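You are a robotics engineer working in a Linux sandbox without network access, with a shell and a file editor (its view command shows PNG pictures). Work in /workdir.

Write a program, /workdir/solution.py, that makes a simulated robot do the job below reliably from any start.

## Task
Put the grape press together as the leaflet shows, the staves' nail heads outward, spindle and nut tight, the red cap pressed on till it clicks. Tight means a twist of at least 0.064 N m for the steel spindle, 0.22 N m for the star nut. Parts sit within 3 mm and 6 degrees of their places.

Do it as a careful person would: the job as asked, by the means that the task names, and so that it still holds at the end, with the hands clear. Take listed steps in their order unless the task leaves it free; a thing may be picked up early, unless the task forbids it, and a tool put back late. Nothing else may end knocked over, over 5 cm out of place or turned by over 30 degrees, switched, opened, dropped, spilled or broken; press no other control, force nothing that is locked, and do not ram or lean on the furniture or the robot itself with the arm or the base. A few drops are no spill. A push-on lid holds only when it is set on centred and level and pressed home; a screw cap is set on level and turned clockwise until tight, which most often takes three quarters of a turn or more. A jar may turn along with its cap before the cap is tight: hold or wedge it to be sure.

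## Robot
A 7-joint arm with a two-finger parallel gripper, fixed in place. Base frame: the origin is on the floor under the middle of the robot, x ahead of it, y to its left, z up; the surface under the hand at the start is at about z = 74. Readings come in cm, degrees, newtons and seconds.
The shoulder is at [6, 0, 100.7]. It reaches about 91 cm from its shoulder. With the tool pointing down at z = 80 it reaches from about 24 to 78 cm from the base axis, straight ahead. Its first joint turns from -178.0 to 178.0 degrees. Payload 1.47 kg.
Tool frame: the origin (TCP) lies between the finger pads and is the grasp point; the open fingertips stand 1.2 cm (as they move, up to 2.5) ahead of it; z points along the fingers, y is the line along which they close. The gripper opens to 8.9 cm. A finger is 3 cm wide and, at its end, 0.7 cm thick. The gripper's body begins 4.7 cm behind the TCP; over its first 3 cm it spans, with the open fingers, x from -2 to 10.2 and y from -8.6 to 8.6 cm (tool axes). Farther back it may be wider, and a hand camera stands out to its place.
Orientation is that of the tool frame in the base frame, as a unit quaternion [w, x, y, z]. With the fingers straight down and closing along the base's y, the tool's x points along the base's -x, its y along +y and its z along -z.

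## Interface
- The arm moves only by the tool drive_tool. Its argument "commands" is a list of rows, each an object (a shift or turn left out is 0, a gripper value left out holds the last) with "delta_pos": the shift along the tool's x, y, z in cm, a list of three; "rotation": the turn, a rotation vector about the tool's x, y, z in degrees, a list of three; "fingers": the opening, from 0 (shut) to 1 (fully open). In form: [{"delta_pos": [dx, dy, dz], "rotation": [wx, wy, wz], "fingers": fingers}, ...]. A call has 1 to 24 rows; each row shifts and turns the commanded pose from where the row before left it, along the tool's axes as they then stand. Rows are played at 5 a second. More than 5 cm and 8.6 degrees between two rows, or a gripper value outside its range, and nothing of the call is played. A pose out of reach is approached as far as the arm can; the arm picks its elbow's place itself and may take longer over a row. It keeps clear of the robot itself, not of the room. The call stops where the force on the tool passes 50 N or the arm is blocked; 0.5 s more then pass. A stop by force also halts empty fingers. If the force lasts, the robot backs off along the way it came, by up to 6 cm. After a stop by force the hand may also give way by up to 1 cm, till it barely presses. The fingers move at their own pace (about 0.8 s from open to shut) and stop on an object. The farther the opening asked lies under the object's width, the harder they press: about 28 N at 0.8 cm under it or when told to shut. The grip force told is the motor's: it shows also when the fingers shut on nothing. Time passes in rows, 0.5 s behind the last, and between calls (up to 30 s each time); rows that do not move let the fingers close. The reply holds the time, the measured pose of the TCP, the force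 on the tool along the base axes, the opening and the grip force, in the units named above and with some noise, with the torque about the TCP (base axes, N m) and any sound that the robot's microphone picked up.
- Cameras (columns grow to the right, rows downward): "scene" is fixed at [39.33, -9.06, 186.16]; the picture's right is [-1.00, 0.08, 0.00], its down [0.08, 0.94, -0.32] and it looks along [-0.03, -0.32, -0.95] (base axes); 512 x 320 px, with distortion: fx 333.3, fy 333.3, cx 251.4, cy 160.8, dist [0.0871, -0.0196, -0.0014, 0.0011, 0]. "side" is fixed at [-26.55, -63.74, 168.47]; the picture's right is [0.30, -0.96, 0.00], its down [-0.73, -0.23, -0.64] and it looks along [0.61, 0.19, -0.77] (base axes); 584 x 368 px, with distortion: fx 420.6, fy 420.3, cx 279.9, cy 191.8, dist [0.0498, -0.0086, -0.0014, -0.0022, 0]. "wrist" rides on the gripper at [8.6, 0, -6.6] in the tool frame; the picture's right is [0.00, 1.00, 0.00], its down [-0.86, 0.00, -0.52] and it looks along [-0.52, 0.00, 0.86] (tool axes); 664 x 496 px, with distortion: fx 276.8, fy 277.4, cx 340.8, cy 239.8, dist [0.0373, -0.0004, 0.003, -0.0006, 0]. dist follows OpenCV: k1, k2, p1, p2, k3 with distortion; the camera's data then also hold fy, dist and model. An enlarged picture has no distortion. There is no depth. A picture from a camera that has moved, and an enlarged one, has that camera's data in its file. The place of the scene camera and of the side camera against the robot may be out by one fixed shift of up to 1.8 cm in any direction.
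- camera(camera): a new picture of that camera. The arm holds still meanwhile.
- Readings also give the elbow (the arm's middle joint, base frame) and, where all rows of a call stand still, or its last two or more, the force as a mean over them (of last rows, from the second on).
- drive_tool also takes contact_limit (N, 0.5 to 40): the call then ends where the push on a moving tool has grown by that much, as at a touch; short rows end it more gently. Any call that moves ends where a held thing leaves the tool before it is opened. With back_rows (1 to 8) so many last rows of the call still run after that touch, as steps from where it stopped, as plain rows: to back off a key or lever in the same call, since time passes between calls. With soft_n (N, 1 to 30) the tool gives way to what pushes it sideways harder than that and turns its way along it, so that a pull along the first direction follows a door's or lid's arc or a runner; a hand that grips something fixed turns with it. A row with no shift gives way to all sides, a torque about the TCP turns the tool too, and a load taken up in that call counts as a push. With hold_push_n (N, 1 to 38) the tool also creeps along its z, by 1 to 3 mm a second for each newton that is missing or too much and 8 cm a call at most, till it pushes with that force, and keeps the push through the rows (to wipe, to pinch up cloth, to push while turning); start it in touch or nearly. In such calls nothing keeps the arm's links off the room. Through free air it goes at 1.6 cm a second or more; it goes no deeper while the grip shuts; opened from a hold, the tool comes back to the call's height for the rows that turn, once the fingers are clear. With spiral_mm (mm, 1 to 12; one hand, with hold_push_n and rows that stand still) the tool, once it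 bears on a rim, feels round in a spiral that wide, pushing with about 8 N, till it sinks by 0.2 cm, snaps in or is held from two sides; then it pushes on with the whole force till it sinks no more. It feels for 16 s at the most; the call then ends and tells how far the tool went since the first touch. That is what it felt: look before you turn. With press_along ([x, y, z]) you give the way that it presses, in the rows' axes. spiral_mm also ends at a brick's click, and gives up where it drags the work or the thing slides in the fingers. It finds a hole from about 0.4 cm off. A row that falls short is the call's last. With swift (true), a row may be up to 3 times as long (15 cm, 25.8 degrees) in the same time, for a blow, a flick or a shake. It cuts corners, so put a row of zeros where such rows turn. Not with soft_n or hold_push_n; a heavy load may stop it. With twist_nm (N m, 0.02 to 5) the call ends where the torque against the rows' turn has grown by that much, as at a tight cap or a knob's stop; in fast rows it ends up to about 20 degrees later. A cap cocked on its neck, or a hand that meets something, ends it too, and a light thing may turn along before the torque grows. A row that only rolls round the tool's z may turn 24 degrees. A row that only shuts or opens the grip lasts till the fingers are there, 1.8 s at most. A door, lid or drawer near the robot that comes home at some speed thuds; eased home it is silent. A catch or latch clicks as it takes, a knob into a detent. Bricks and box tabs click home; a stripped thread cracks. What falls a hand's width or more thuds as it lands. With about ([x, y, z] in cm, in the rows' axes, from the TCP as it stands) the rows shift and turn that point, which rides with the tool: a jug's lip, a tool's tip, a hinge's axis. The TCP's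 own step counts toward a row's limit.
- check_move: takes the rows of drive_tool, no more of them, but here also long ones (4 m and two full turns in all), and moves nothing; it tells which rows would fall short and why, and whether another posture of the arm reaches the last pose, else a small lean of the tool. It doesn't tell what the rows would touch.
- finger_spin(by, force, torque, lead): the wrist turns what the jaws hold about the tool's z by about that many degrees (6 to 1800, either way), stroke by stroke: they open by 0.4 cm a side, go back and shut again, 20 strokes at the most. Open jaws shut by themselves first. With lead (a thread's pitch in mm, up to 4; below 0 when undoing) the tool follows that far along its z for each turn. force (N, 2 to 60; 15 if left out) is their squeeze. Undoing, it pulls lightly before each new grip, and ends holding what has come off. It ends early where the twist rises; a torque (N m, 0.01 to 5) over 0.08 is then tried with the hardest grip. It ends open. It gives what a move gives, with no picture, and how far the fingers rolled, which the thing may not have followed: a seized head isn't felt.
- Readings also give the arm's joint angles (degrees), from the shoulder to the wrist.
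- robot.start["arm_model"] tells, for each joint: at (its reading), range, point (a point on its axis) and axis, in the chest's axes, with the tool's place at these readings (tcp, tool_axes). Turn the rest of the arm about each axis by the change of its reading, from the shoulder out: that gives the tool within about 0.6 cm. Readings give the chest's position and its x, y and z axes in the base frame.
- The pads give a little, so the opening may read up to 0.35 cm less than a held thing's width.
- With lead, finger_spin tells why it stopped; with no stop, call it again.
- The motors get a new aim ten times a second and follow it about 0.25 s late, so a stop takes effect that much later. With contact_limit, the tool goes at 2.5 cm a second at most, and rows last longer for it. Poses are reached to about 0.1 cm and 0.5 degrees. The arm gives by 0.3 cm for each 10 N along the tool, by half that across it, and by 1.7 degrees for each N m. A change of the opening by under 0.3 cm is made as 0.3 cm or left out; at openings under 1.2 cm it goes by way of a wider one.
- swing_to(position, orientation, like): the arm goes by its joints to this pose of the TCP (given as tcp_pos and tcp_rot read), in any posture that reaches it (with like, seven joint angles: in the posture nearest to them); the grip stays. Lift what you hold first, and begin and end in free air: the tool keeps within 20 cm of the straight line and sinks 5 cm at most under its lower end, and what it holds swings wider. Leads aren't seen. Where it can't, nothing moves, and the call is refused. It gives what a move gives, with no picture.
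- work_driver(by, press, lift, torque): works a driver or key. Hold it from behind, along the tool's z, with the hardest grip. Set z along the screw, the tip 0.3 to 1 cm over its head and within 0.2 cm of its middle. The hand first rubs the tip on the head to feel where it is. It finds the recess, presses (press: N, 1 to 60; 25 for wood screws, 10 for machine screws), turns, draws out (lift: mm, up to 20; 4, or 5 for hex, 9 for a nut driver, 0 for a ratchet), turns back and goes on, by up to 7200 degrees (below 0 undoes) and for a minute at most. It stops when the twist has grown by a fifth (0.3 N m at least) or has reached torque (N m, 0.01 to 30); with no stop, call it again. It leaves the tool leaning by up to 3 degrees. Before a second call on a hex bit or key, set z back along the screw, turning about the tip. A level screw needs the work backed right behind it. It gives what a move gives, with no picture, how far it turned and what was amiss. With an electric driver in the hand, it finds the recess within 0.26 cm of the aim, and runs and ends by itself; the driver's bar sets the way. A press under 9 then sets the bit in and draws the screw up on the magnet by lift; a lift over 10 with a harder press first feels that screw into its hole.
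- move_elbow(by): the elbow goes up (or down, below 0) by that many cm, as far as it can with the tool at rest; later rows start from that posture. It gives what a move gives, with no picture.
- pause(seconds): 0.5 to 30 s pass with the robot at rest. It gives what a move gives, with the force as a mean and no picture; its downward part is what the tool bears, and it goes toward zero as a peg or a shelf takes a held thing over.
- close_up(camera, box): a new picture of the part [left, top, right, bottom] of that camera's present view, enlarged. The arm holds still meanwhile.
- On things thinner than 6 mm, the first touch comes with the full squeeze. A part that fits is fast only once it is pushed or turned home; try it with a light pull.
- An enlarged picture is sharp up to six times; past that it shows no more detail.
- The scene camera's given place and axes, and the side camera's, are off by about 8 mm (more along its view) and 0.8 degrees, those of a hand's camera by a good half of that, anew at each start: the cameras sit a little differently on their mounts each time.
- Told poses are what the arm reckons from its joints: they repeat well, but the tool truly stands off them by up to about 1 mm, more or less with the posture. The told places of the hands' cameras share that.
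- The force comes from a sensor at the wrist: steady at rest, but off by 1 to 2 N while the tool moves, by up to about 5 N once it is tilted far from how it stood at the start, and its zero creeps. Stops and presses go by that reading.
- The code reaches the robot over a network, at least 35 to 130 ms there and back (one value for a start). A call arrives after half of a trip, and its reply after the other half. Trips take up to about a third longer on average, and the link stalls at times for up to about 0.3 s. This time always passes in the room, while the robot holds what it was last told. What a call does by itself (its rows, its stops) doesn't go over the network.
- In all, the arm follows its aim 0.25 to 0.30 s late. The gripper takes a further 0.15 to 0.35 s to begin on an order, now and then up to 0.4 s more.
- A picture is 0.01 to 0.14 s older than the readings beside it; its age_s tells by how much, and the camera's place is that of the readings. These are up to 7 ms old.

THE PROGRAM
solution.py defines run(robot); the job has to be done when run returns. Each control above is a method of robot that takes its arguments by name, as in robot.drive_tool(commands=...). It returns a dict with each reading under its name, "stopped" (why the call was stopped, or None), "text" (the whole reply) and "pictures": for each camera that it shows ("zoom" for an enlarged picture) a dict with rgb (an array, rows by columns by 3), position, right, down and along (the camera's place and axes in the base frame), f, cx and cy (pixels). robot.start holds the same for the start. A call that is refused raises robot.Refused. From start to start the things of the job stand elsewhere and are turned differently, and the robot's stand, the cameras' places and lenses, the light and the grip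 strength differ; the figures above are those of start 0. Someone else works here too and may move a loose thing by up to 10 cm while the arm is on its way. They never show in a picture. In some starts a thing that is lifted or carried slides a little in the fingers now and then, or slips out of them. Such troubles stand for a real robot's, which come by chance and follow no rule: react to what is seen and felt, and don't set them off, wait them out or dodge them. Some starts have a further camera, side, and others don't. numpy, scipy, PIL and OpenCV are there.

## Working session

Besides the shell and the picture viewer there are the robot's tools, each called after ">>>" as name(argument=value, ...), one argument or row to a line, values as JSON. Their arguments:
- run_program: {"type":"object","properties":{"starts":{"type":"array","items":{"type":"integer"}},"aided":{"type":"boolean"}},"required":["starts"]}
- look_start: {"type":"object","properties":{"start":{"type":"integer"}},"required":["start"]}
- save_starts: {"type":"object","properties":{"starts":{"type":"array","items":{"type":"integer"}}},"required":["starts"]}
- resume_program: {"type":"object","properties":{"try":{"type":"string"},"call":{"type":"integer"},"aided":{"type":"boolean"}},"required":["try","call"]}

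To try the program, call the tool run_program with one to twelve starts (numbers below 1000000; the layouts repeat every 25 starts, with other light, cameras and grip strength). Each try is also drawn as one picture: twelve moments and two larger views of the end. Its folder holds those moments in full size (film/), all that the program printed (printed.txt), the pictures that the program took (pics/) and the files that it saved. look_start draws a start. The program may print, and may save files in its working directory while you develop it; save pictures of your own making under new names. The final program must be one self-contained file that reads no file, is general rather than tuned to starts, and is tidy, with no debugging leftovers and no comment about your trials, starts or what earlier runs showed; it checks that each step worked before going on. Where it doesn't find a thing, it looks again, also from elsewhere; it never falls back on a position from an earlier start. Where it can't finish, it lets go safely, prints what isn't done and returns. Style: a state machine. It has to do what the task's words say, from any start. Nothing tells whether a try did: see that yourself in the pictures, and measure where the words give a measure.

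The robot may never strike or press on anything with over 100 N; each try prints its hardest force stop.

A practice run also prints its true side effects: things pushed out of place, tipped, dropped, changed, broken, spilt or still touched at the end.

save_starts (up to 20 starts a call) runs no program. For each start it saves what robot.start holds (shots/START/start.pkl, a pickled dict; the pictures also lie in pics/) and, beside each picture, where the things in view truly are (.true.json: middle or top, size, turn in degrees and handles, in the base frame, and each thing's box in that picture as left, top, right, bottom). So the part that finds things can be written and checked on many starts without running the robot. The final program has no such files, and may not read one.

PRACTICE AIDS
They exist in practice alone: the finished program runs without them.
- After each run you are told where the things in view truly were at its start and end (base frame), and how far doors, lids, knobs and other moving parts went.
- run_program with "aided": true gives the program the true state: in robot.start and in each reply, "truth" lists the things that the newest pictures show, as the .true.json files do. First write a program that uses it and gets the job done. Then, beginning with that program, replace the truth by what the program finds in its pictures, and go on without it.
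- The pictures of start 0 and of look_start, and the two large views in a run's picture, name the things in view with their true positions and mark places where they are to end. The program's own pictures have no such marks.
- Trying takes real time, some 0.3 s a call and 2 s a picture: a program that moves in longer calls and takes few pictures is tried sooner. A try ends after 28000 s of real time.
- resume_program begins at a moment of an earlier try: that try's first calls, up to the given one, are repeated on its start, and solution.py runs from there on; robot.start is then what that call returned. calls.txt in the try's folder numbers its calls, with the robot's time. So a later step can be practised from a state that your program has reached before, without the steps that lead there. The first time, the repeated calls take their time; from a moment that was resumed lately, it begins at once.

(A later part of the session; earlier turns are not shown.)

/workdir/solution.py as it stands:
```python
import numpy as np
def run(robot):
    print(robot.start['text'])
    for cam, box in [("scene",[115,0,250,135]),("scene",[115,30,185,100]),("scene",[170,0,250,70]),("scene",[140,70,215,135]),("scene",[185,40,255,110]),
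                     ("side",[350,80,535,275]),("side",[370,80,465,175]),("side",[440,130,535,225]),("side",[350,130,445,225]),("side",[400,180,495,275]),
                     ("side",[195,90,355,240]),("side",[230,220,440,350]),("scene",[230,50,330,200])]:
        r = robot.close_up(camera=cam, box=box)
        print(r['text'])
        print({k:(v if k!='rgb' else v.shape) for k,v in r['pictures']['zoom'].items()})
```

View /workdir/tmp/m.png

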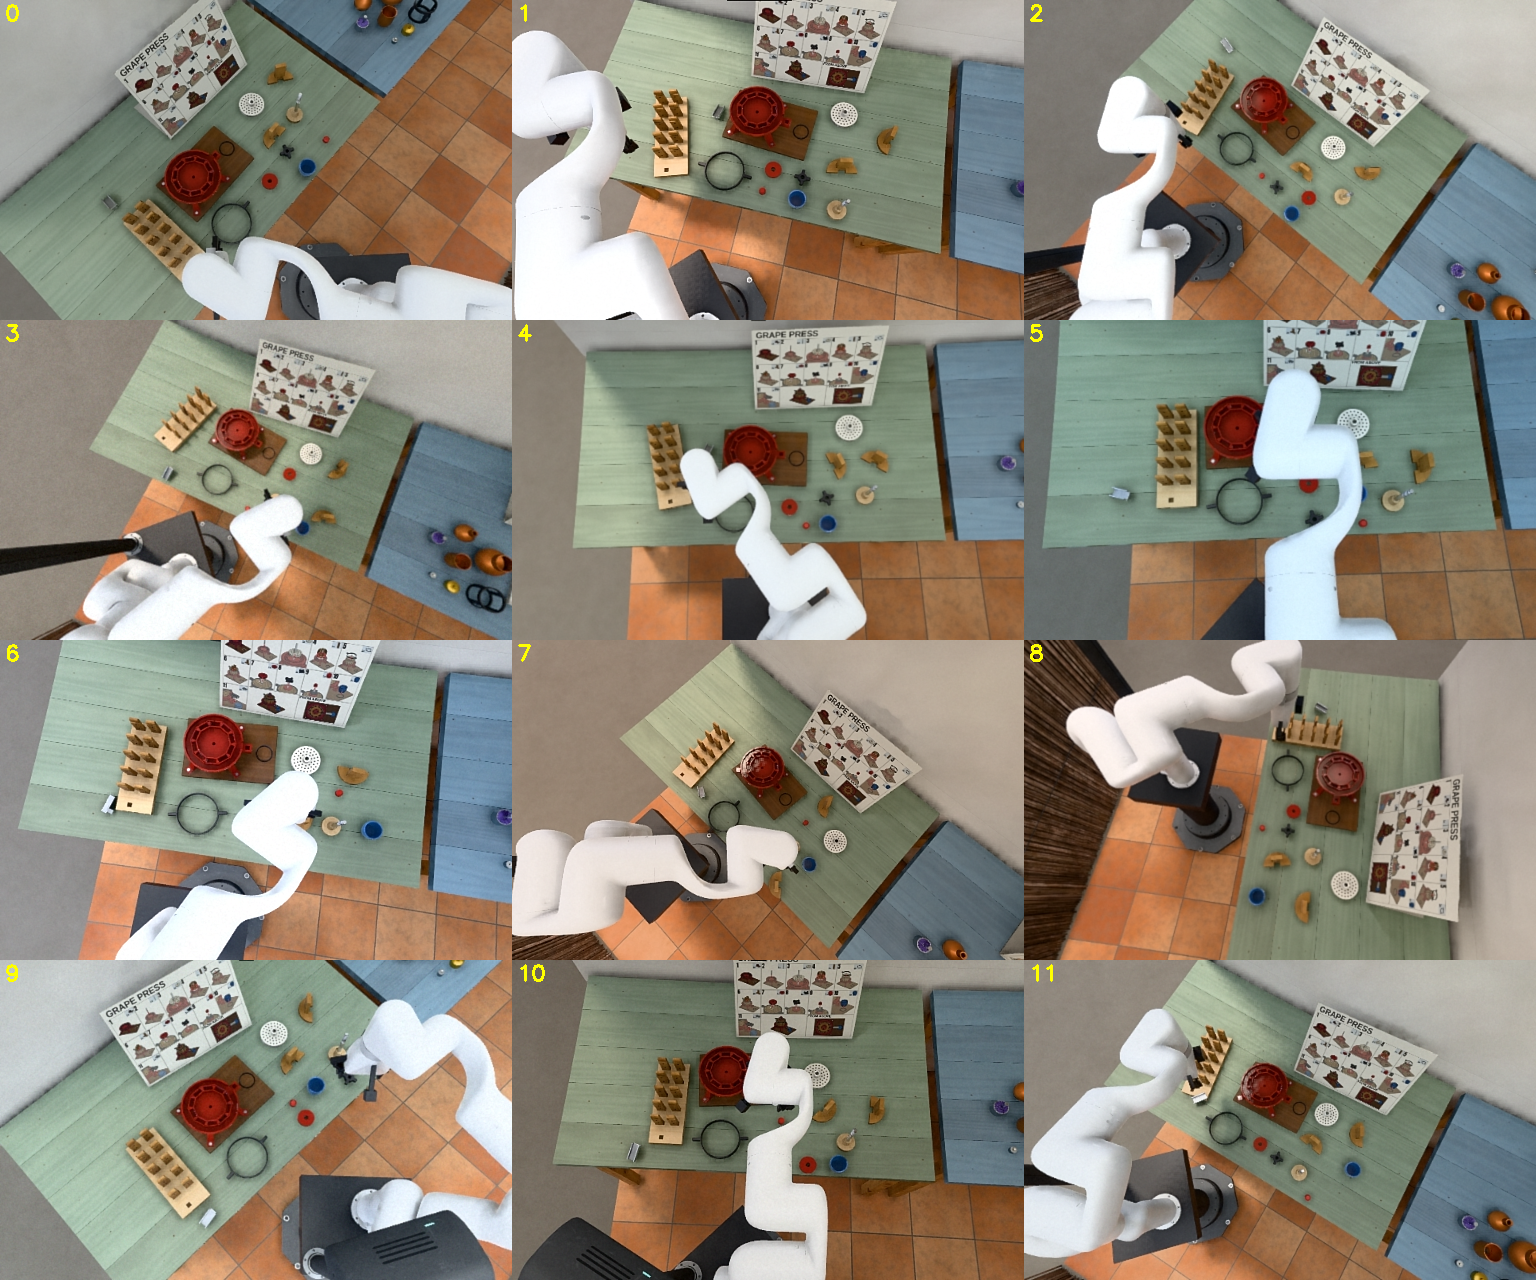

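```bash
cd /workdir; python3 -c "
import json,glob
seen={}
for f in sorted(glob.glob('shots/*/pics/*.true.json')):
    t=json.load(open(f))
    print(f,len(t['things']),[k for k in t if k!='things'], sorted(set(x['name'] for x in t['things'])))
    for x in t['things']: seen.setdefault(x['name'],x)
for v in seen.values(): print(v)
"
```

```text
shots/0/pics/000_scene.true.json 16 ['time_s'] ['drain grid', 'iron hoop', 'oak stave', 'press pan', 'pressing board', 'thrust plate']
shots/0/pics/000_side.true.json 16 ['time_s'] ['drain grid', 'iron hoop', 'oak stave', 'press pan', 'pressing board', 'thrust plate']
shots/0/pics/000_wrist.true.json 16 ['time_s'] ['drain grid', 'iron hoop', 'oak stave', 'press pan', 'pressing board', 'thrust plate']
shots/1/pics/000_scene.true.json 16 ['time_s'] ['drain grid', 'iron hoop', 'oak stave', 'press pan', 'pressing board', 'thrust plate']
shots/1/pics/000_side.true.json 16 ['time_s'] ['drain grid', 'iron hoop', 'oak stave', 'press pan', 'pressing board', 'thrust plate']
shots/1/pics/000_wrist.true.json 16 ['time_s'] ['drain grid', 'iron hoop', 'oak stave', 'press pan', 'pressing board', 'thrust plate']
shots/10/pics/000_scene.true.json 16 ['time_s'] ['drain grid', 'iron hoop', 'oak stave', 'press pan', 'pressing board', 'thrust plate']
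shots/10/pics/000_side.true.json 16 ['time_s'] ['drain grid', 'iron hoop', 'oak stave', 'press pan', 'pressing board', 'thrust plate']
shots/10/pics/000_wrist.true.json 16 ['time_s'] ['drain grid', 'iron hoop', 'oak stave', 'press pan', 'pressing board', 'thrust plate']
shots/11/pics/000_scene.true.json 16 ['time_s'] ['drain grid', 'iron hoop', 'oak stave', 'press pan', 'pressing board', 'thrust plate']
shots/11/pics/000_side.true.json 16 ['time_s'] ['drain grid', 'iron hoop', 'oak stave', 'press pan', 'pressing board', 'thrust plate']
shots/11/pics/000_wrist.true.json 16 ['time_s'] ['drain grid', 'iron hoop', 'oak stave', 'press pan', 'pressing board', 'thrust plate']
shots/2/pics/000_scene.true.json 16 ['time_s'] ['drain grid', 'iron hoop', 'oak stave', 'press pan', 'pressing board', 'thrust plate']
shots/2/pics/000_side.true.json 16 ['time_s'] ['drain grid', 'iron hoop', 'oak stave', 'press pan', 'pressing board', 'thrust plate']
shots/2/pics/000_wrist.true.json 16 ['time_s'] ['drain grid', 'iron hoop', 'oak stave', 'press pan', 'pressing board', 'thrust plate']
shots/3/pics/000_scene.true.json 16 ['time_s'] ['drain grid', 'iron hoop', 'oak stave', 'press pan', 'pressing board', 'thrust plate']
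shots/3/pics/000_side.true.json 16 ['time_s'] ['drain grid', 'iron hoop', 'oak stave', 'press pan', 'pressing board', 'thrust plate']
shots/3/pics/000_wrist.true.json 16 ['time_s'] ['drain grid', 'iron hoop', 'oak stave', 'press pan', 'pressing board', 'thrust plate']
shots/4/pics/000_scene.true.json 16 ['time_s'] ['drain grid', 'iron hoop', 'oak stave', 'press pan', 'pressing board', 'thrust plate']
shots/4/pics/000_side.true.json 16 ['time_s'] ['drain grid', 'iron hoop', 'oak stave', 'press pan', 'pressing board', 'thrust plate']
shots/4/pics/000_wrist.true.json 16 ['time_s'] ['drain grid', 'iron hoop', 'oak stave', 'press pan', 'pressing board', 'thrust plate']
shots/5/pics/000_scene.true.json 16 ['time_s'] ['drain grid', 'iron hoop', 'oak stave', 'press pan', 'pressing board', 'thrust plate']
shots/5/pics/000_side.true.json 16 ['time_s'] ['drain grid', 'iron hoop', 'oak stave', 'press pan', 'pressing board', 'thrust plate']
shots/5/pics/000_wrist.true.json 16 ['time_s'] ['drain grid', 'iron hoop', 'oak stave', 'press pan', 'pressing board', 'thrust plate']
shots/6/pics/000_scene.true.json 16 ['time_s'] ['drain grid', 'iron hoop', 'oak stave', 'press pan', 'pressing board', 'thrust plate']
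shots/6/pics/000_side.true.json 16 ['time_s'] ['drain grid', 'iron hoop', 'oak stave', 'press pan', 'pressing board', 'thrust plate']
shots/6/pics/000_wrist.true.json 16 ['time_s'] ['drain grid', 'iron hoop', 'oak stave', 'press pan', 'pressing board', 'thrust plate']
shots/7/pics/000_scene.true.json 16 ['time_s'] ['drain grid', 'iron hoop', 'oak stave', 'press pan', 'pressing board', 'thrust plate']
shots/7/pics/000_side.true.json 16 ['time_s'] ['drain grid', 'iron hoop', 'oak stave', 'press pan', 'pressing board', 'thrust plate']
shots/7/pics/000_wrist.true.json 16 ['time_s'] ['drain grid', 'iron hoop', 'oak stave', 'press pan', 'pressing board', 'thrust plate']
shots/8/pics/000_scene.true.json 16 ['time_s'] ['drain grid', 'iron hoop', 'oak stave', 'press pan', 'pressing board', 'thrust plate']
shots/8/pics/000_side.true.json 16 ['time_s'] ['drain grid', 'iron hoop', 'oak stave', 'press pan', 'pressing board', 'thrust plate']
shots/8/pics/000_wrist.true.json 16 ['time_s'] ['drain grid', 'iron hoop', 'oak stave', 'press pan', 'pressing board', 'thrust plate']
shots/9/pics/000_scene.true.json 16 ['time_s'] ['drain grid', 'iron hoop', 'oak stave', 'press pan', 'pressing board', 'thrust plate']
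shots/9/pics/000_side.true.json 16 ['time_s'] ['drain grid', 'iron hoop', 'oak stave', 'press pan', 'pressing board', 'thrust plate']
shots/9/pics/000_wrist.true.json 16 ['time_s'] ['drain grid', 'iron hoop', 'oak stave', 'press pan', 'pressing board', 'thrust plate']
{'name': 'press pan', 'centre': [51.2, -43.7, 78.3], 'size': [29.8, 19.6, 8.6], 'yaw': -134.0, 'tilt': 0, 'foot_top_z': [74.0, 82.6], 'box': [155, 126, 254, 222]}
{'name': 'oak stave', 'centre': [60.5, -13.8, 79.2], 'size': [2.8, 1.1, 8.8], 'yaw': -135.0, 'tilt': 0, 'foot_top_z': [74.8, 83.6], 'box': [167, 257, 182, 268]}
{'name': 'drain grid', 'centre': [33.7, -68.9, 75.7], 'size': [9.4, 9.4, 3.4], 'yaw': 89.0, 'tilt': 0, 'foot_top_z': [74.0, 77.4], 'box': [239, 93, 264, 117]}
{'name': 'iron hoop', 'centre': [42.9, -25.2, 74.7], 'size': [18.8, 13.4, 1.4], 'yaw': -131.0, 'tilt': 0, 'foot_top_z': [74.0, 75.4], 'box': [211, 200, 251, 245]}
{'name': 'pressing board', 'centre': [27.0, -56.5, 78.0], 'size': [10.2, 5.0, 8.0], 'yaw': -133.0, 'tilt': 0, 'foot_top_z': [74.0, 82.0], 'box': [263, 122, 286, 149]}
{'name': 'thrust plate', 'centre': [29.1, -39.1, 74.5], 'size': [5.6, 5.3, 1.0], 'yaw': -119.0, 'tilt': 0, 'foot_top_z': [74.0, 75.0], 'box': [262, 173, 278, 189]}
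```

```bash
mkdir -p /workdir/dev; cd /workdir/dev; cat > lib0.py <<'EOF'
import numpy as np, pickle, time
from scipy.spatial.transform import Rotation as Rot

def quat_R(q): return Rot.from_quat([q[1],q[2],q[3],q[0]]).as_matrix()
def R_quat(R):
    q=Rot.from_matrix(R).as_quat(); return [float(q[3]),float(q[0]),float(q[1]),float(q[2])]
def Rz(a): return Rot.from_euler('z',a,degrees=True).as_matrix()
def Ry(a): return Rot.from_euler('y',a,degrees=True).as_matrix()
def Rx(a): return Rot.from_euler('x',a,degrees=True).as_matrix()
DOWN=np.diag([-1.,1,-1])
def down(yaw,tilt=0):
    # yaw: horizontal direction in which the camera looks; tilt>0 leans the fingers that way
    return Rz(yaw)@Ry(-tilt)@DOWN
CAMP=np.array([8.6,0,-6.6]); CAMD=np.array([-0.517,0,0.856])
class Arm:
    def __init__(s,robot):
        s.r=robot; s.last=robot.start; s.log=[]; s.shots=[]
    @property
    def p(s): return np.array(s.last['tcp_pos'],float)
    @property
    def R(s): return quat_R(s.last['tcp_rot'])
    def rows(s,p,R,step=4.5,ang=8.0,p0=None,R0=None,fingers=None):
        p0=s.p if p0 is None else p0; R0=s.R if R0 is None else R0
        rv=Rot.from_matrix(R0.T@R).as_rotvec(degrees=True)
        n=int(max(1,np.ceil(np.linalg.norm(p-p0)/step),np.ceil(np.linalg.norm(rv)/ang)))
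        out=[];Rc=R0
        for i in range(n):
            row={'delta_pos':[float(v) for v in Rc.T@(p-p0)/n],'rotation':[float(v) for v in rv/n]}
            if fingers is not None: row['fingers']=fingers
            out.append(row); Rc=Rc@Rot.from_rotvec(rv/n,degrees=True).as_matrix()
        return out
    def drive(s,rows,**kw):
        for i in range(0,len(rows),24):
            s.last=s.r.drive_tool(commands=rows[i:i+24],**kw)
            if s.last['stopped']: print('STOPPED',s.last['stopped']); break
        return s.last
    def move(s,p,R=None,step=4.5,fingers=None,**kw):
        R=s.R if R is None else R
        return s.drive(s.rows(np.array(p,float),R,step,fingers=fingers),**kw)
    def swing(s,p,R,like=None):
        kw={} if like is None else {'like':like}
        s.last=s.r.swing_to(position=[float(v) for v in p],orientation=R_quat(R),**kw); return s.last
    def grip(s,w):
        s.last=s.r.drive_tool(commands=[{'fingers':float(np.clip(w/8.9,0,1))}]); return s.last
    def view_pose(s,target,yaw,dist,tilt=0):
        R=down(yaw,tilt); return np.array(target,float)-R@(CAMP+CAMD*dist),R
    def shot(s,name,box=None,cam='wrist'):
        r=s.r.camera(camera=cam) if box is None else s.r.close_up(camera=cam,box=[int(b) for b in box])
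        pic=r['pictures'][cam if box is None else 'zoom']
        s.shots.append((name,pic,s.p,s.R,s.last['joint angles'])); return pic
    def zoom(s,name,k,c=(340,240)):
        w,h=332/k,248/k
        return s.shot(name,[c[0]-w,c[1]-h,c[0]+w,c[1]+h])
    def save(s): pickle.dump(s.shots,open('shots.pkl','wb'))
EOF
cat > e1.py <<'EOF'
def run(robot):
    a=Arm(robot)
    t0=time.time()
    r=a.move([50,-12,108],down(0,20)); print(r['text']); print({k:v for k,v in r.items() if k not in('text','pictures')}, list(r['pictures']))
    print(time.time()-t0)
    r=a.move([62,-10,100],down(0,30)); print(r['text'])
    print(time.time()-t0)
    a.shot('leaf')
    print(time.time()-t0)
    a.zoom('leafz',2)
    print(time.time()-t0)
    a.shot('sc',cam='scene')
    a.save()
EOF
cat lib0.py e1.py > ../solution.py
```

```text
(no output)
```

>>> run_program(
  starts=[4],
  aided=true,
)

```text
start 4: the program ran to its end; ended at 6 s after 5 calls; force stops 0; side effects: none; picture: runs/004_start4/film.png
truly, at the start (base frame, cm): press pan middle [57.5, 6.4, 78.3], turned -94.0 degrees; oak stave middle [47.0, 41.0, 79.2], turned -80.0 degrees; oak stave middle [51.9, 41.9, 79.2], turned -80.0 degrees; oak stave middle [56.8, 42.8, 79.2], turned -80.0 degrees; oak stave middle [61.7, 43.7, 79.2], turned -80.0 degrees; oak stave middle [66.7, 44.6, 79.2], turned -80.0 degrees; oak stave middle [47.9, 36.1, 79.2], turned -80.0 degrees; oak stave middle [52.8, 37.0, 79.2], turned -80.0 degrees; oak stave middle [57.7, 37.9, 79.2], turned -80.0 degrees; oak stave middle [62.6, 38.8, 79.2], turned -80.0 degrees; oak stave middle [67.6, 39.7, 79.2], turned -80.0 degrees; drain grid middle [67.6, -23.6, 75.7], turned -87.0 degrees; iron hoop middle [38.2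, 17.5, 74.7], turned -86.0 degrees; pressing board middle [54.7, -19.2, 78.0], turned -157.0 degrees; pressing board middle [56.0, -32.8, 78.0], turned -123.0 degrees; thrust plate middle [39.7, -1.6, 74.5], turned -75.0 degrees
truly, at the end (base frame, cm): press pan middle [57.5, 6.4, 78.3], turned -94.0 degrees; oak stave middle [47.0, 41.0, 79.2], turned -80.0 degrees; oak stave middle [51.9, 41.9, 79.2], turned -80.0 degrees; oak stave middle [56.8, 42.8, 79.2], turned -80.0 degrees; oak stave middle [61.7, 43.7, 79.2], turned -80.0 degrees; oak stave middle [66.7, 44.6, 79.2], turned -80.0 degrees; oak stave middle [47.9, 36.1, 79.2], turned -80.0 degrees; oak stave middle [52.8, 37.0, 79.2], turned -80.0 degrees; oak stave middle [57.7, 37.9, 79.2], turned -80.0 degrees; oak stave middle [62.6, 38.8, 79.2], turned -80.0 degrees; oak stave middle [67.6, 39.7, 79.2], turned -80.0 degrees; drain grid middle [67.6, -23.6, 75.7], turned -87.0 degrees; iron hoop middle [38.2, 17.5, 74.7], turned -86.0 degrees; pressing board middle [54.7, -19.2, 78.0], turned -157.0 degrees; pressing board middle [56.0, -32.8, 78.0], turned -123.0 degrees; thrust plate middle [39.7, -1.6, 74.5], turned -75.0 degrees
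z': [74.0, 82.6]}, {'name': 'oak stave', 'centre': [47.0, 41.0, 79.2], 'size': [2.8, 1.1, 8.8], 'yaw': -80.0, 'tilt': 0, 'foot_top_z': [74.8, 83.6]}, {'name': 'oak stave', 'centre': [51.9, 41.9, 79.2], 'size': [2.8, 1.1, 8.8], 'yaw': -80.0, 'tilt': 0, 'foot_top_z': [74.8, 83.6]}, {'name': 'oak stave', 'centre': [56.8, 42.8, 79.2], 'size': [2.8, 1.1, 8.8], 'yaw': -80.0, 'tilt': 0, 'foot_top_z': [74.8, 83.6]}, {'name': 'oak stave', 'centre': [61.7, 43.7, 79.2], 'size': [2.8, 1.1, 8.8], 'yaw': -80.0, 'tilt': 0, 'foot_top_z': [74.8, 83.6]}, {'name': 'oak stave', 'centre': [66.7, 44.6, 79.2], 'size': [2.8, 1.1, 8.8], 'yaw': -80.0, 'tilt': 0, 'foot_top_z': [74.8, 83.6]}, {'name': 'oak stave', 'centre': [47.9, 36.1, 79.2], 'size': [2.8, 1.1, 8.8], 'yaw': -80.0, 'tilt': 0, 'foot_top_z': [74.8, 83.6]}, {'name': 'oak stave', 'centre': [52.8, 37.0, 79.2], 'size': [2.8, 1.1, 8.8], 'yaw': -80.0, 'tilt': 0, 'foot_top_z': [74.8, 83.6]}, {'name': 'oak stave', 'centre': [57.7, 37.9, 79.2], 'size': [2.8, 1.1, 8.8], 'yaw': -80.0, 'tilt': 0, 'foot_top_z': [74.8, 83.6]}, {'name': 'oak stave', 'centre': [62.6, 38.8, 79.2], 'size': [2.8, 1.1, 8.8], 'yaw': -80.0, 'tilt': 0, 'foot_top_z': [74.8, 83.6]}, {'name': 'oak stave', 'centre': [67.6, 39.7, 79.2], 'size': [2.8, 1.1, 8.8], 'yaw': -80.0, 'tilt': 0, 'foot_top_z': [74.8, 83.6]}, {'name': 'drain grid', 'centre': [67.6, -23.6, 75.7], 'size': [9.4, 9.4, 3.4], 'yaw': -87.0, 'tilt': 0, 'foot_top_z': [74.0, 77.4]}, {'name': 'iron hoop', 'centre': [38.2, 17.5, 74.7], 'size': [18.8, 13.4, 1.4], 'yaw': -86.0, 'tilt': 0, 'foot_top_z': [74.0, 75.4]}, {'name': 'pressing board', 'centre': [54.7, -19.2, 78.0], 'size': [10.2, 5.0, 8.0], 'yaw': -157.0, 'tilt': 0, 'foot_top_z': [74.0, 82.0]}, {'name': 'pressing board', 'centre': [56.0, -32.8, 78.0], 'size': [10.2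, 5.0, 8.0], 'yaw': -123.0, 'tilt': 0, 'foot_top_z': [74.0, 82.0]}, {'name': 'thrust plate', 'centre': [39.7, -1.6, 74.5], 'size': [5.6, 5.3, 1.0], 'yaw': -75.0, 'tilt': 0, 'foot_top_z': [74.0, 75.0]}]} []
1.841404676437378
t: 5.3
tcp_pos: [62.01, -10.15, 99.97]
tcp_rot: [0.258, 0.0, 0.966, 0.0]
ft_force: [-0.1, -0.4, 0.1]
moment: [0.06, 0.01, 0.04]
gripper_width: 8.87
grip_force: 0.0
joint angles: [82.9, -29.6, -87.5, 120.4, -42.4, 36.0, -162.7]
elbow: [9.41, -14.82, 126.3]
joints allow a turn about the tool's z of: [360.0, -20.0]
chest position: [0.01, -0.01, 100.69]
chest axes: [[1.0, 0.0, 0.0], [0.0, 1.0, 0.0], [0.0, 0.0, 1.0]]
3.0600695610046387
4.199127674102783
4.728313684463501
```

```bash
cd /workdir; ls -R runs/004_start4 | grep -v s.png; head -c 1500 runs/004_start4/printed.txt; cat runs/004_start4/calls.txt
```

```text
runs/004_start4:
calls.txt
film
film.png
pics
printed.txt
shots.pkl
solution.py

runs/004_start4/film:

runs/004_start4/pics:
000_scene.json
000_scene.png
000_side.json
000_side.png
000_wrist.json
000_wrist.png
004_wrist.json
004_wrist.png
005_zoom.json
005_zoom.png
006_scene.json
006_scene.png
t: 3.0
tcp_pos: [49.94, -11.9, 108.05]
tcp_rot: [0.173, -0.001, 0.985, 0.001]
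ft_force: [-0.2, -0.1, 0.0]
moment: [0.02, -0.03, -0.01]
gripper_width: 8.87
grip_force: 0.0
joint angles: [48.0, -35.6, -51.2, 122.8, -29.6, 62.5, -172.8]
elbow: [-0.59, -13.41, 126.39]
joints allow a turn about the tool's z of: [360.0, -20.0]
chest position: [0.01, -0.01, 100.69]
chest axes: [[1.0, 0.0, 0.0], [0.0, 1.0, 0.0], [0.0, 0.0, 1.0]]
{'stopped': None, 't': 3.0, 'tcp_pos': [49.94, -11.9, 108.05], 'tcp_rot': [0.173, -0.001, 0.985, 0.001], 'ft_force': [-0.2, -0.1, 0.0], 'moment': [0.02, -0.03, -0.01], 'gripper_width': 8.87, 'grip_force': 0.0, 'joint angles': [48.0, -35.6, -51.2, 122.8, -29.6, 62.5, -172.8], 'elbow': [-0.59, -13.41, 126.39], "joints allow a turn about the tool's z of": [360.0, -20.0], 'chest position': [0.01, -0.01, 100.69], 'chest axes': [[1.0, 0.0, 0.0], [0.0, 1.0, 0.0], [0.0, 0.0, 1.0]], 'truth': [{'name': 'press pan', 'centre': [57.5, 6.4, 78.3], 'size': [29.8, 19.6, 8.6], 'yaw': -94.0, 'tilt': 0, 'foot_top_z': [74.0, 82.6]}, {'name': 'oak stave', 'centre': [47.0, 41.0, 79.2], 'size': [2.8, 1.1, 8.8], 'yaw': -80.0, 'tilt': 0, 'foot_top_z': [74.8, 83.6]}, {'name': 'oak stave', 'centre': [51.9, 41.9, 79.2], 'size': [2.8, 1.1, 8.8], 'yaw': -80.0, 'tilt': 0, 'foot_top_z': [74.8, 83.6]}, {'name': 'oak stave', 'centre': [56.8, 42.8, 79.2], 'size': [2.8, 1.1, 8.8], 'yaw': -80.0, 'tilt': 0, 'foot_top_z': [74.8, 83.6]}, {'name': 'oak stave', 'centre': [61.7, 43.7, 79.2], 'size': [1 3.0 s drive_tool
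2 5.3 s drive_tool
3 5.4 s camera
4 5.5 s close_up
5 5.7 s camera
```

View /workdir/runs/004_start4/pics/001_wrist.png

```text
The path /workdir/runs/004_start4/pics/001_wrist.png does not exist. Please provide a valid path.
```

View /workdir/runs/004_start4/pics/004_wrist.png

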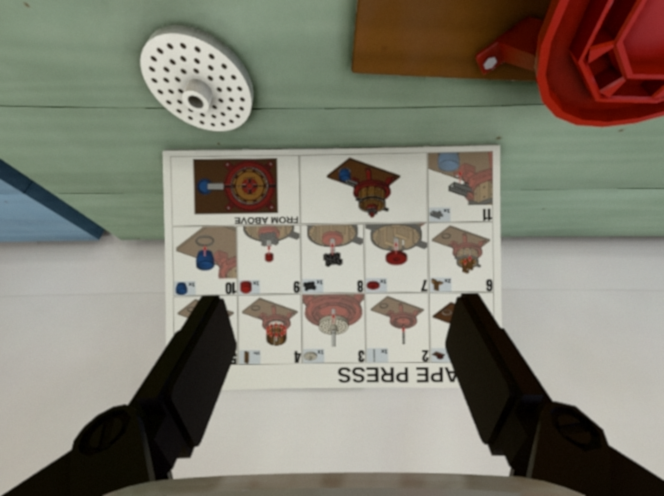

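```bash
cd /workdir/dev; cat > e1.py <<'EOF'
def run(robot):
    a=Arm(robot)
    r=a.move([50,-12,108],down(0,20))
    r=a.move([64,-10,104],down(0,42)); print(r['text'])
    a.shot('leaf')
    for cy in (110,190,260):
        for cx in (210,330,450):
            a.zoom('leafz',4,(cx,cy))
    a.save()
EOF
cat lib0.py e1.py > ../solution.py
```

```text
(no output)
```

>>> run_program(
  starts=[4],
)

```text
start 4: the program ran to its end; ended at 7 s after 12 calls; force stops 0; side effects: none; picture: runs/005_start4/film.png
truly, at the start (base frame, cm): press pan middle [57.5, 6.4, 78.3], turned -94.0 degrees; oak stave middle [47.0, 41.0, 79.2], turned -80.0 degrees; oak stave middle [51.9, 41.9, 79.2], turned -80.0 degrees; oak stave middle [56.8, 42.8, 79.2], turned -80.0 degrees; oak stave middle [61.7, 43.7, 79.2], turned -80.0 degrees; oak stave middle [66.7, 44.6, 79.2], turned -80.0 degrees; oak stave middle [47.9, 36.1, 79.2], turned -80.0 degrees; oak stave middle [52.8, 37.0, 79.2], turned -80.0 degrees; oak stave middle [57.7, 37.9, 79.2], turned -80.0 degrees; oak stave middle [62.6, 38.8, 79.2], turned -80.0 degrees; oak stave middle [67.6, 39.7, 79.2], turned -80.0 degrees; drain grid middle [67.6, -23.6, 75.7], turned -87.0 degrees; iron hoop middle [38.2, 17.5, 74.7], turned -86.0 degrees; pressing board middle [54.7, -19.2, 78.0], turned -157.0 degrees; pressing board middle [56.0, -32.8, 78.0], turned -123.0 degrees; thrust plate middle [39.7, -1.6, 74.5], turned -75.0 degrees
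truly, at the end (base frame, cm): press pan middle [57.5, 6.4, 78.3], turned -94.0 degrees; oak stave middle [47.0, 41.0, 79.2], turned -80.0 degrees; oak stave middle [51.9, 41.9, 79.2], turned -80.0 degrees; oak stave middle [56.8, 42.8, 79.2], turned -80.0 degrees; oak stave middle [61.7, 43.7, 79.2], turned -80.0 degrees; oak stave middle [66.7, 44.6, 79.2], turned -80.0 degrees; oak stave middle [47.9, 36.1, 79.2], turned -80.0 degrees; oak stave middle [52.8, 37.0, 79.2], turned -80.0 degrees; oak stave middle [57.7, 37.9, 79.2], turned -80.0 degrees; oak stave middle [62.6, 38.8, 79.2], turned -80.0 degrees; oak stave middle [67.6, 39.7, 79.2], turned -80.0 degrees; drain grid middle [67.6, -23.6, 75.7], turned -87.0 degrees; iron hoop middle [38.2, 17.5, 74.7], turned -86.0 degrees; pressing board middle [54.7, -19.2, 78.0], turned -157.0 degrees; pressing board middle [56.0, -32.8, 78.0], turned -123.0 degrees; thrust plate middle [39.7, -1.6, 74.5], turned -75.0 degrees
t: 5.3
tcp_pos: [64.08, -10.17, 103.91]
tcp_rot: [0.358, 0.001, 0.934, -0.003]
ft_force: [-0.1, -0.2, 0.0]
moment: [0.02, -0.01, 0.02]
gripper_width: 8.87
grip_force: 0.0
joint angles: [78.5, -27.9, -85.3, 122.6, -47.7, 22.9, -158.2]
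elbow: [8.51, -14.12, 126.8]
joints allow a turn about the tool's z of: [360.0, -30.0]
chest position: [0.01, -0.01, 100.69]
chest axes: [[1.0, 0.0, 0.0], [0.0, 1.0, 0.0], [0.0, 0.0, 1.0]]
```

```bash
cd /workdir; python3 -c "
import pickle, numpy as np, cv2
S=pickle.load(open('runs/005_start4/shots.pkl','rb'))
ims=[s[1]['rgb'][::-1,::-1] for s in S[1:]]
print([i.shape for i in ims])
ims=ims[::-1]
cv2.imwrite('tmp/m.png',np.vstack([np.hstack(ims[i*3:i*3+3]) for i in range(3)])[:,:,::-1])
"
```

```text
[(498, 664, 3), (498, 664, 3), (498, 664, 3), (498, 664, 3), (498, 664, 3), (498, 664, 3), (498, 664, 3), (498, 664, 3), (498, 664, 3)]
```

View /workdir/tmp/m.png

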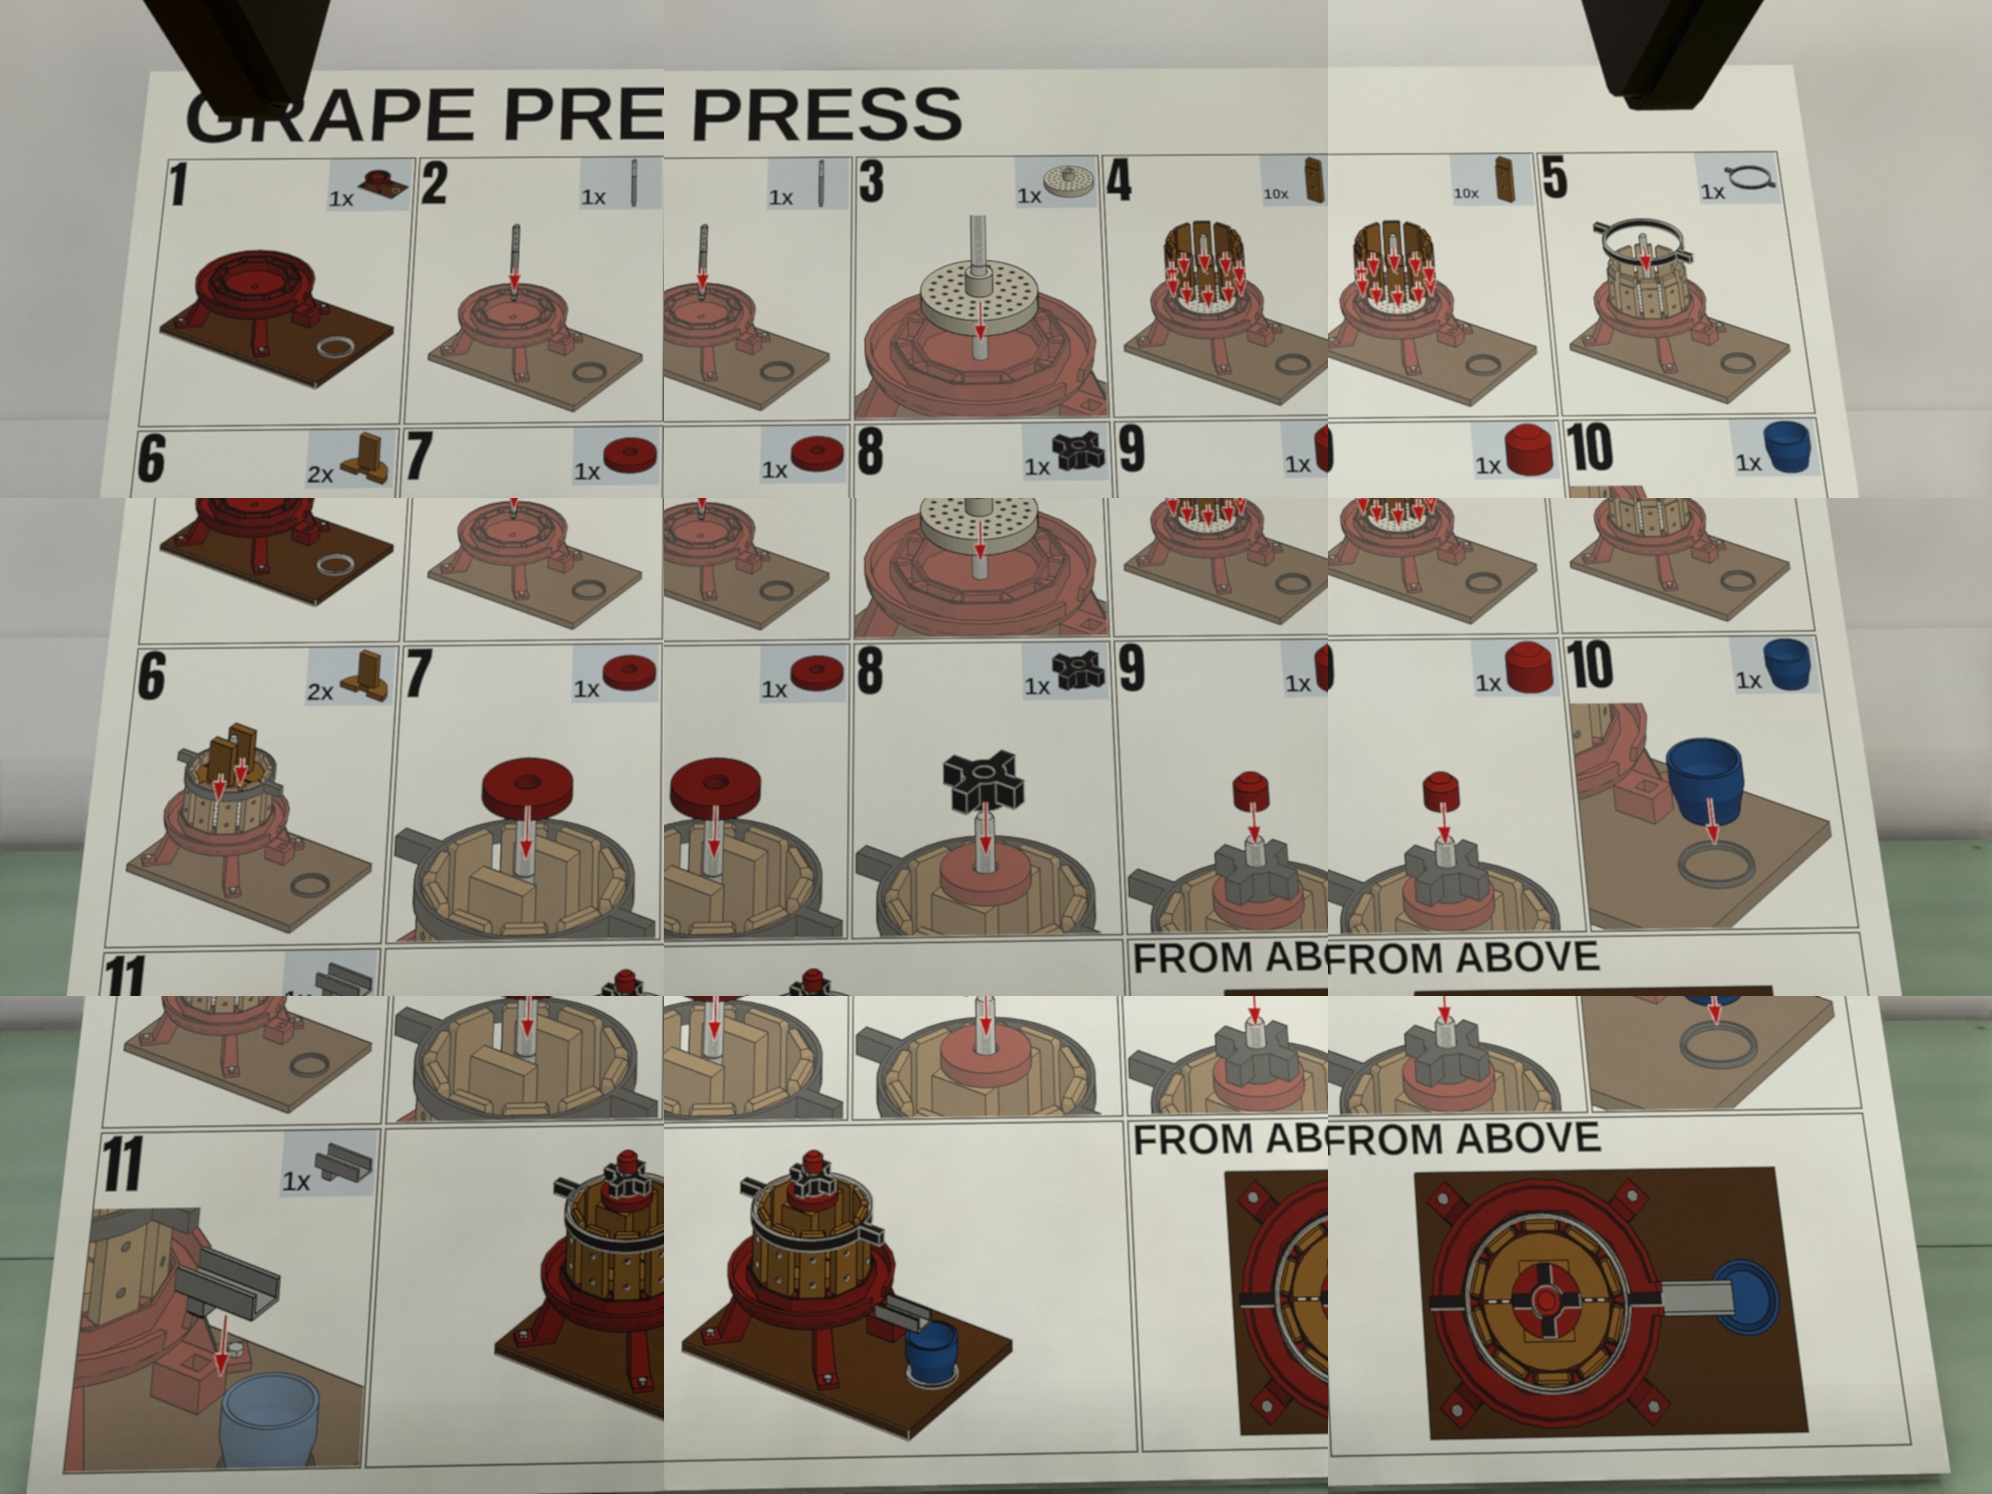

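```bash
cd /workdir/dev; cat >> lib0.py <<'EOF'

class Kin:
    def __init__(s,start):
        m=start['arm_model']; s.q0=np.array(m['at']); s.lim=np.array(m['range'])
        C=np.array(start['chest axes']).T; c=np.array(start['chest position'])
        s.pt=np.array(m['point'])@C.T+c; s.ax=np.array(m['axis'])@C.T; s.ax/=np.linalg.norm(s.ax,axis=1)[:,None]
        s.p0=C@np.array(m['tcp'])+c; s.R0=C@np.array(m['tool_axes']).T
    def fk(s,q):
        R=np.eye(3); t=np.zeros(3); P=[];A=[]
        for i in range(7):
            P.append(R@s.pt[i]+t); A.append(R@s.ax[i])
            Ri=Rot.from_rotvec(s.ax[i]*np.radians(q[i]-s.q0[i])).as_matrix()
            t=R@(s.pt[i]-Ri@s.pt[i])+t; R=R@Ri
        return R@s.p0+t,R@s.R0,np.array(P),np.array(A)
    def ik(s,p,R):
        az=np.degrees(np.arctan2(p[1],p[0]-6)); yaw=np.degrees(np.arctan2(R[1,1],R[0,1]))-90
        q=np.array([az,10,0,90,0,80,(az-yaw)%360-180.])
        for it in range(100):
            pp,RR,P,A=s.fk(q)
            e=np.r_[(p-pp)/30,Rot.from_matrix(R@RR.T).as_rotvec()]
            J=np.vstack([np.cross(A,pp-P).T/30,A.T]); Ji=J.T@np.linalg.inv(J@J.T+1e-4*np.eye(6))
            n=np.zeros(7); n[2]=-np.radians(q[2])*.5
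            d=Ji@e+(np.eye(7)-Ji@J)@n
            q=q+np.degrees(d)*min(1,.3/max(1e-9,abs(d).max()))
            if abs(d).max()<1e-4: break
        return q,np.linalg.norm(e)
def ray(pic,u,v):
    import cv2
    K=np.array([[pic['f'],0,pic['cx']],[0,pic.get('fy',pic['f']),pic['cy']],[0,0,1]])
    x=cv2.undistortPoints(np.array([[[u,v]]],float),K,np.array(pic.get('dist',np.zeros(5)),float))[0,0]
    return x[0]*np.array(pic['right'])+x[1]*np.array(pic['down'])+np.array(pic['along'])
def on_z(pic,u,v,z):
    d=ray(pic,u,v); return pic['position']+d*(z-pic['position'][2])/d[2]
EOF
cd ..; python3 -c "
import sys; sys.path.insert(0,'dev')
from lib0 import *
import cv2
d=pickle.load(open('shots/4/start.pkl','rb'))
k=Kin(d)
print(k.ik(np.array([50,0,90.]),down(180)),k.ik(np.array([50,20,90.]),down(90)),k.ik(np.array([50,20,90.]),down(-90,20)))
print(k.fk([78.5, -27.9, -85.3, 122.6, -47.7, 22.9, -158.2])[:2])
p=d['pictures']['scene']
for n,(u,v) in dict(nut=(826-512,497-320),spin=(865-512,495-320),cap=(806-512,525-320),cup=(828-512,524-320),spout=(711-512,448-320),plate=(789-512,507-320)).items(): print(n,on_z(p,u,v,75))
cv2.imwrite('tmp/m.png',cv2.resize(d['pictures']['side']['rgb'],None,fx=2,fy=2)[:,:,::-1])
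"
```

```text
(array([ 3.29661962e-02, -8.22113506e-01,  1.15361732e-02,  1.29559925e+02,
        2.20545155e-03,  5.12549117e+01,  2.70606043e-02]), np.float64(2.229003563753073e-05)) (array([2.44766278e+01, 6.91055239e+00, 8.32228745e-03, 1.20174913e+02,
       6.59244729e-04, 5.29072449e+01, 1.14468030e+02]), np.float64(3.3138227946862876e-07)) (array([ 3.19188103e+01,  1.43844792e+01,  1.27951719e-02,  1.09892032e+02,
       -1.82942734e+01,  6.76694176e+01, -4.93070974e+01]), np.float64(6.012457324567852e-09))
(array([ 64.07830274, -10.19716224, 103.8744936 ]), array([[-7.43586155e-01,  4.01202109e-03,  6.68631041e-01],
       [ 2.12669113e-04,  9.99983598e-01, -5.76308753e-03],
       [-6.68642950e-01, -4.14222227e-03, -7.43574595e-01]]))
nut [ 41.85425549 -14.72618841  75.        ]
spin [ 42.36784868 -28.10910102  75.        ]
cap [32.28329527 -7.48093447 75.        ]
cup [ 32.52959821 -14.95414632  75.        ]
spout [60.06222818 25.16697403 75.        ]
plate [38.54559699 -1.88120935 75.        ]
```

View /workdir/tmp/m.png

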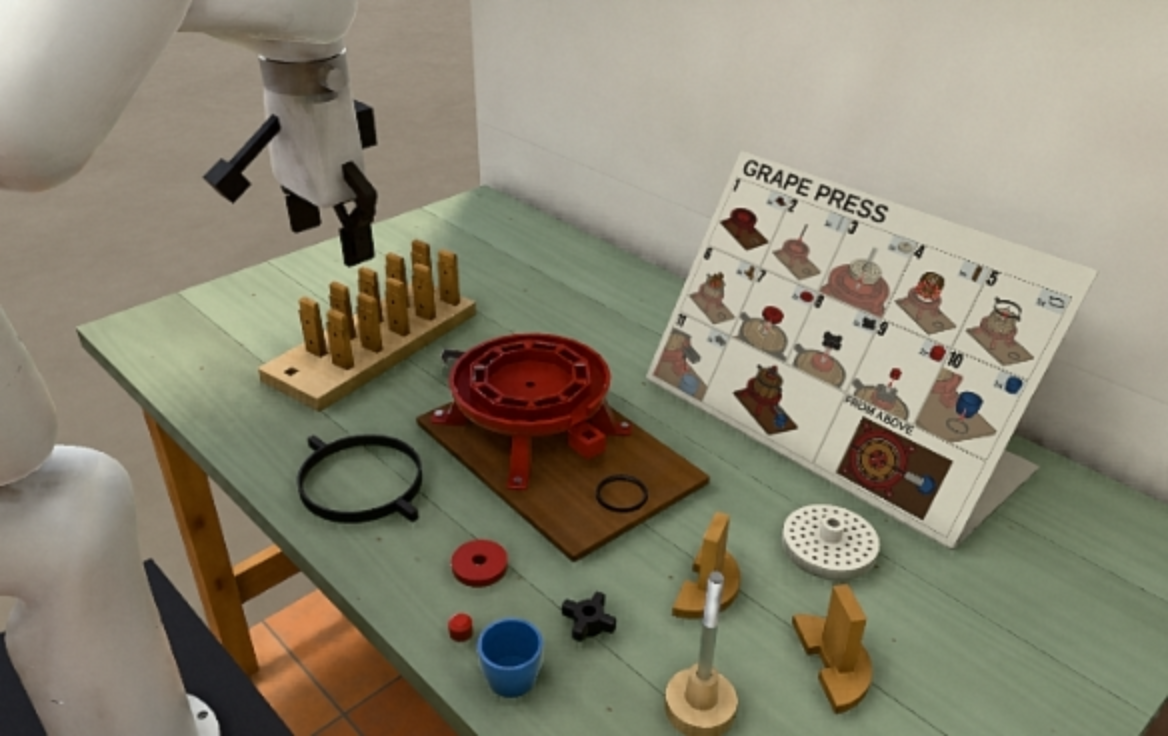

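```bash
cd /workdir/dev; cat > e1.py <<'EOF'
def goto(a,k,p,R):
    q,e=k.ik(p,R)
    if e>1e-2 or np.any(q<k.lim[:,0]+3) or np.any(q>k.lim[:,1]-3):
        print('no ik',p,q,e); return False
    try:
        if a.p[2]<100: a.move([a.p[0],a.p[1],100])
        hi=np.array([p[0],p[1],max(p[2],100)])
        q,e=k.ik(hi,R)
        a.swing(hi,R,[float(v) for v in q])
        if p[2]<100: a.move(p,R)
        a.drive([{}])
    except a.r.Refused as ex:
        print('refused',ex); return False
    return True
def run(robot):
    a=Arm(robot); k=Kin(robot.start)
    T={'pan':([58,11.5,81],30,1.8),'base':([57.5,0,78],28,2),'rack':([50,38.5,79],28,2),'spout':([61,25.5,75],32,5),'hoop':([38.2,17.5,74.7],28,2),
       'plate':([39.7,-1.6,74.5],28,5),'cap':([33.4,-7.2,75],28,6),'cup':([33.6,-14.7,76],28,4),'nut':([43,-14.5,75],28,5),'spin':([43.4,-27.8,81],28,2.4),
       'board':([54.7,-19.2,78],28,3.3),'grid':([67.6,-23.6,75.7],28,3.5)}
    for n,(t,d,z) in T.items():
        az=np.degrees(np.arctan2(t[1],t[0]-6))
        for dy,tilt in ((40,0),(120,-20),(-110,10),(-35,22)):
            p,R=a.view_pose(t,az+dy,d,tilt)
            if p[2]<90: p,R=a.view_pose(t,az+dy,d+(90-p[2])/abs((R@CAMD)[2]),tilt)
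            t0=time.time()
            if goto(a,k,p,R):
                if n in('pan','hoop','nut','rack'): a.shot(n+'_full')
                a.zoom(n,z)
                print(n,dy,np.round(a.p-p,2),np.round(Rot.from_matrix(a.R@R.T).as_rotvec(degrees=True),2),a.last['joint angles'],a.last['t'],round(time.time()-t0,1))
    a.save()
EOF
cat lib0.py e1.py > ../solution.py
```

```text
(no output)
```

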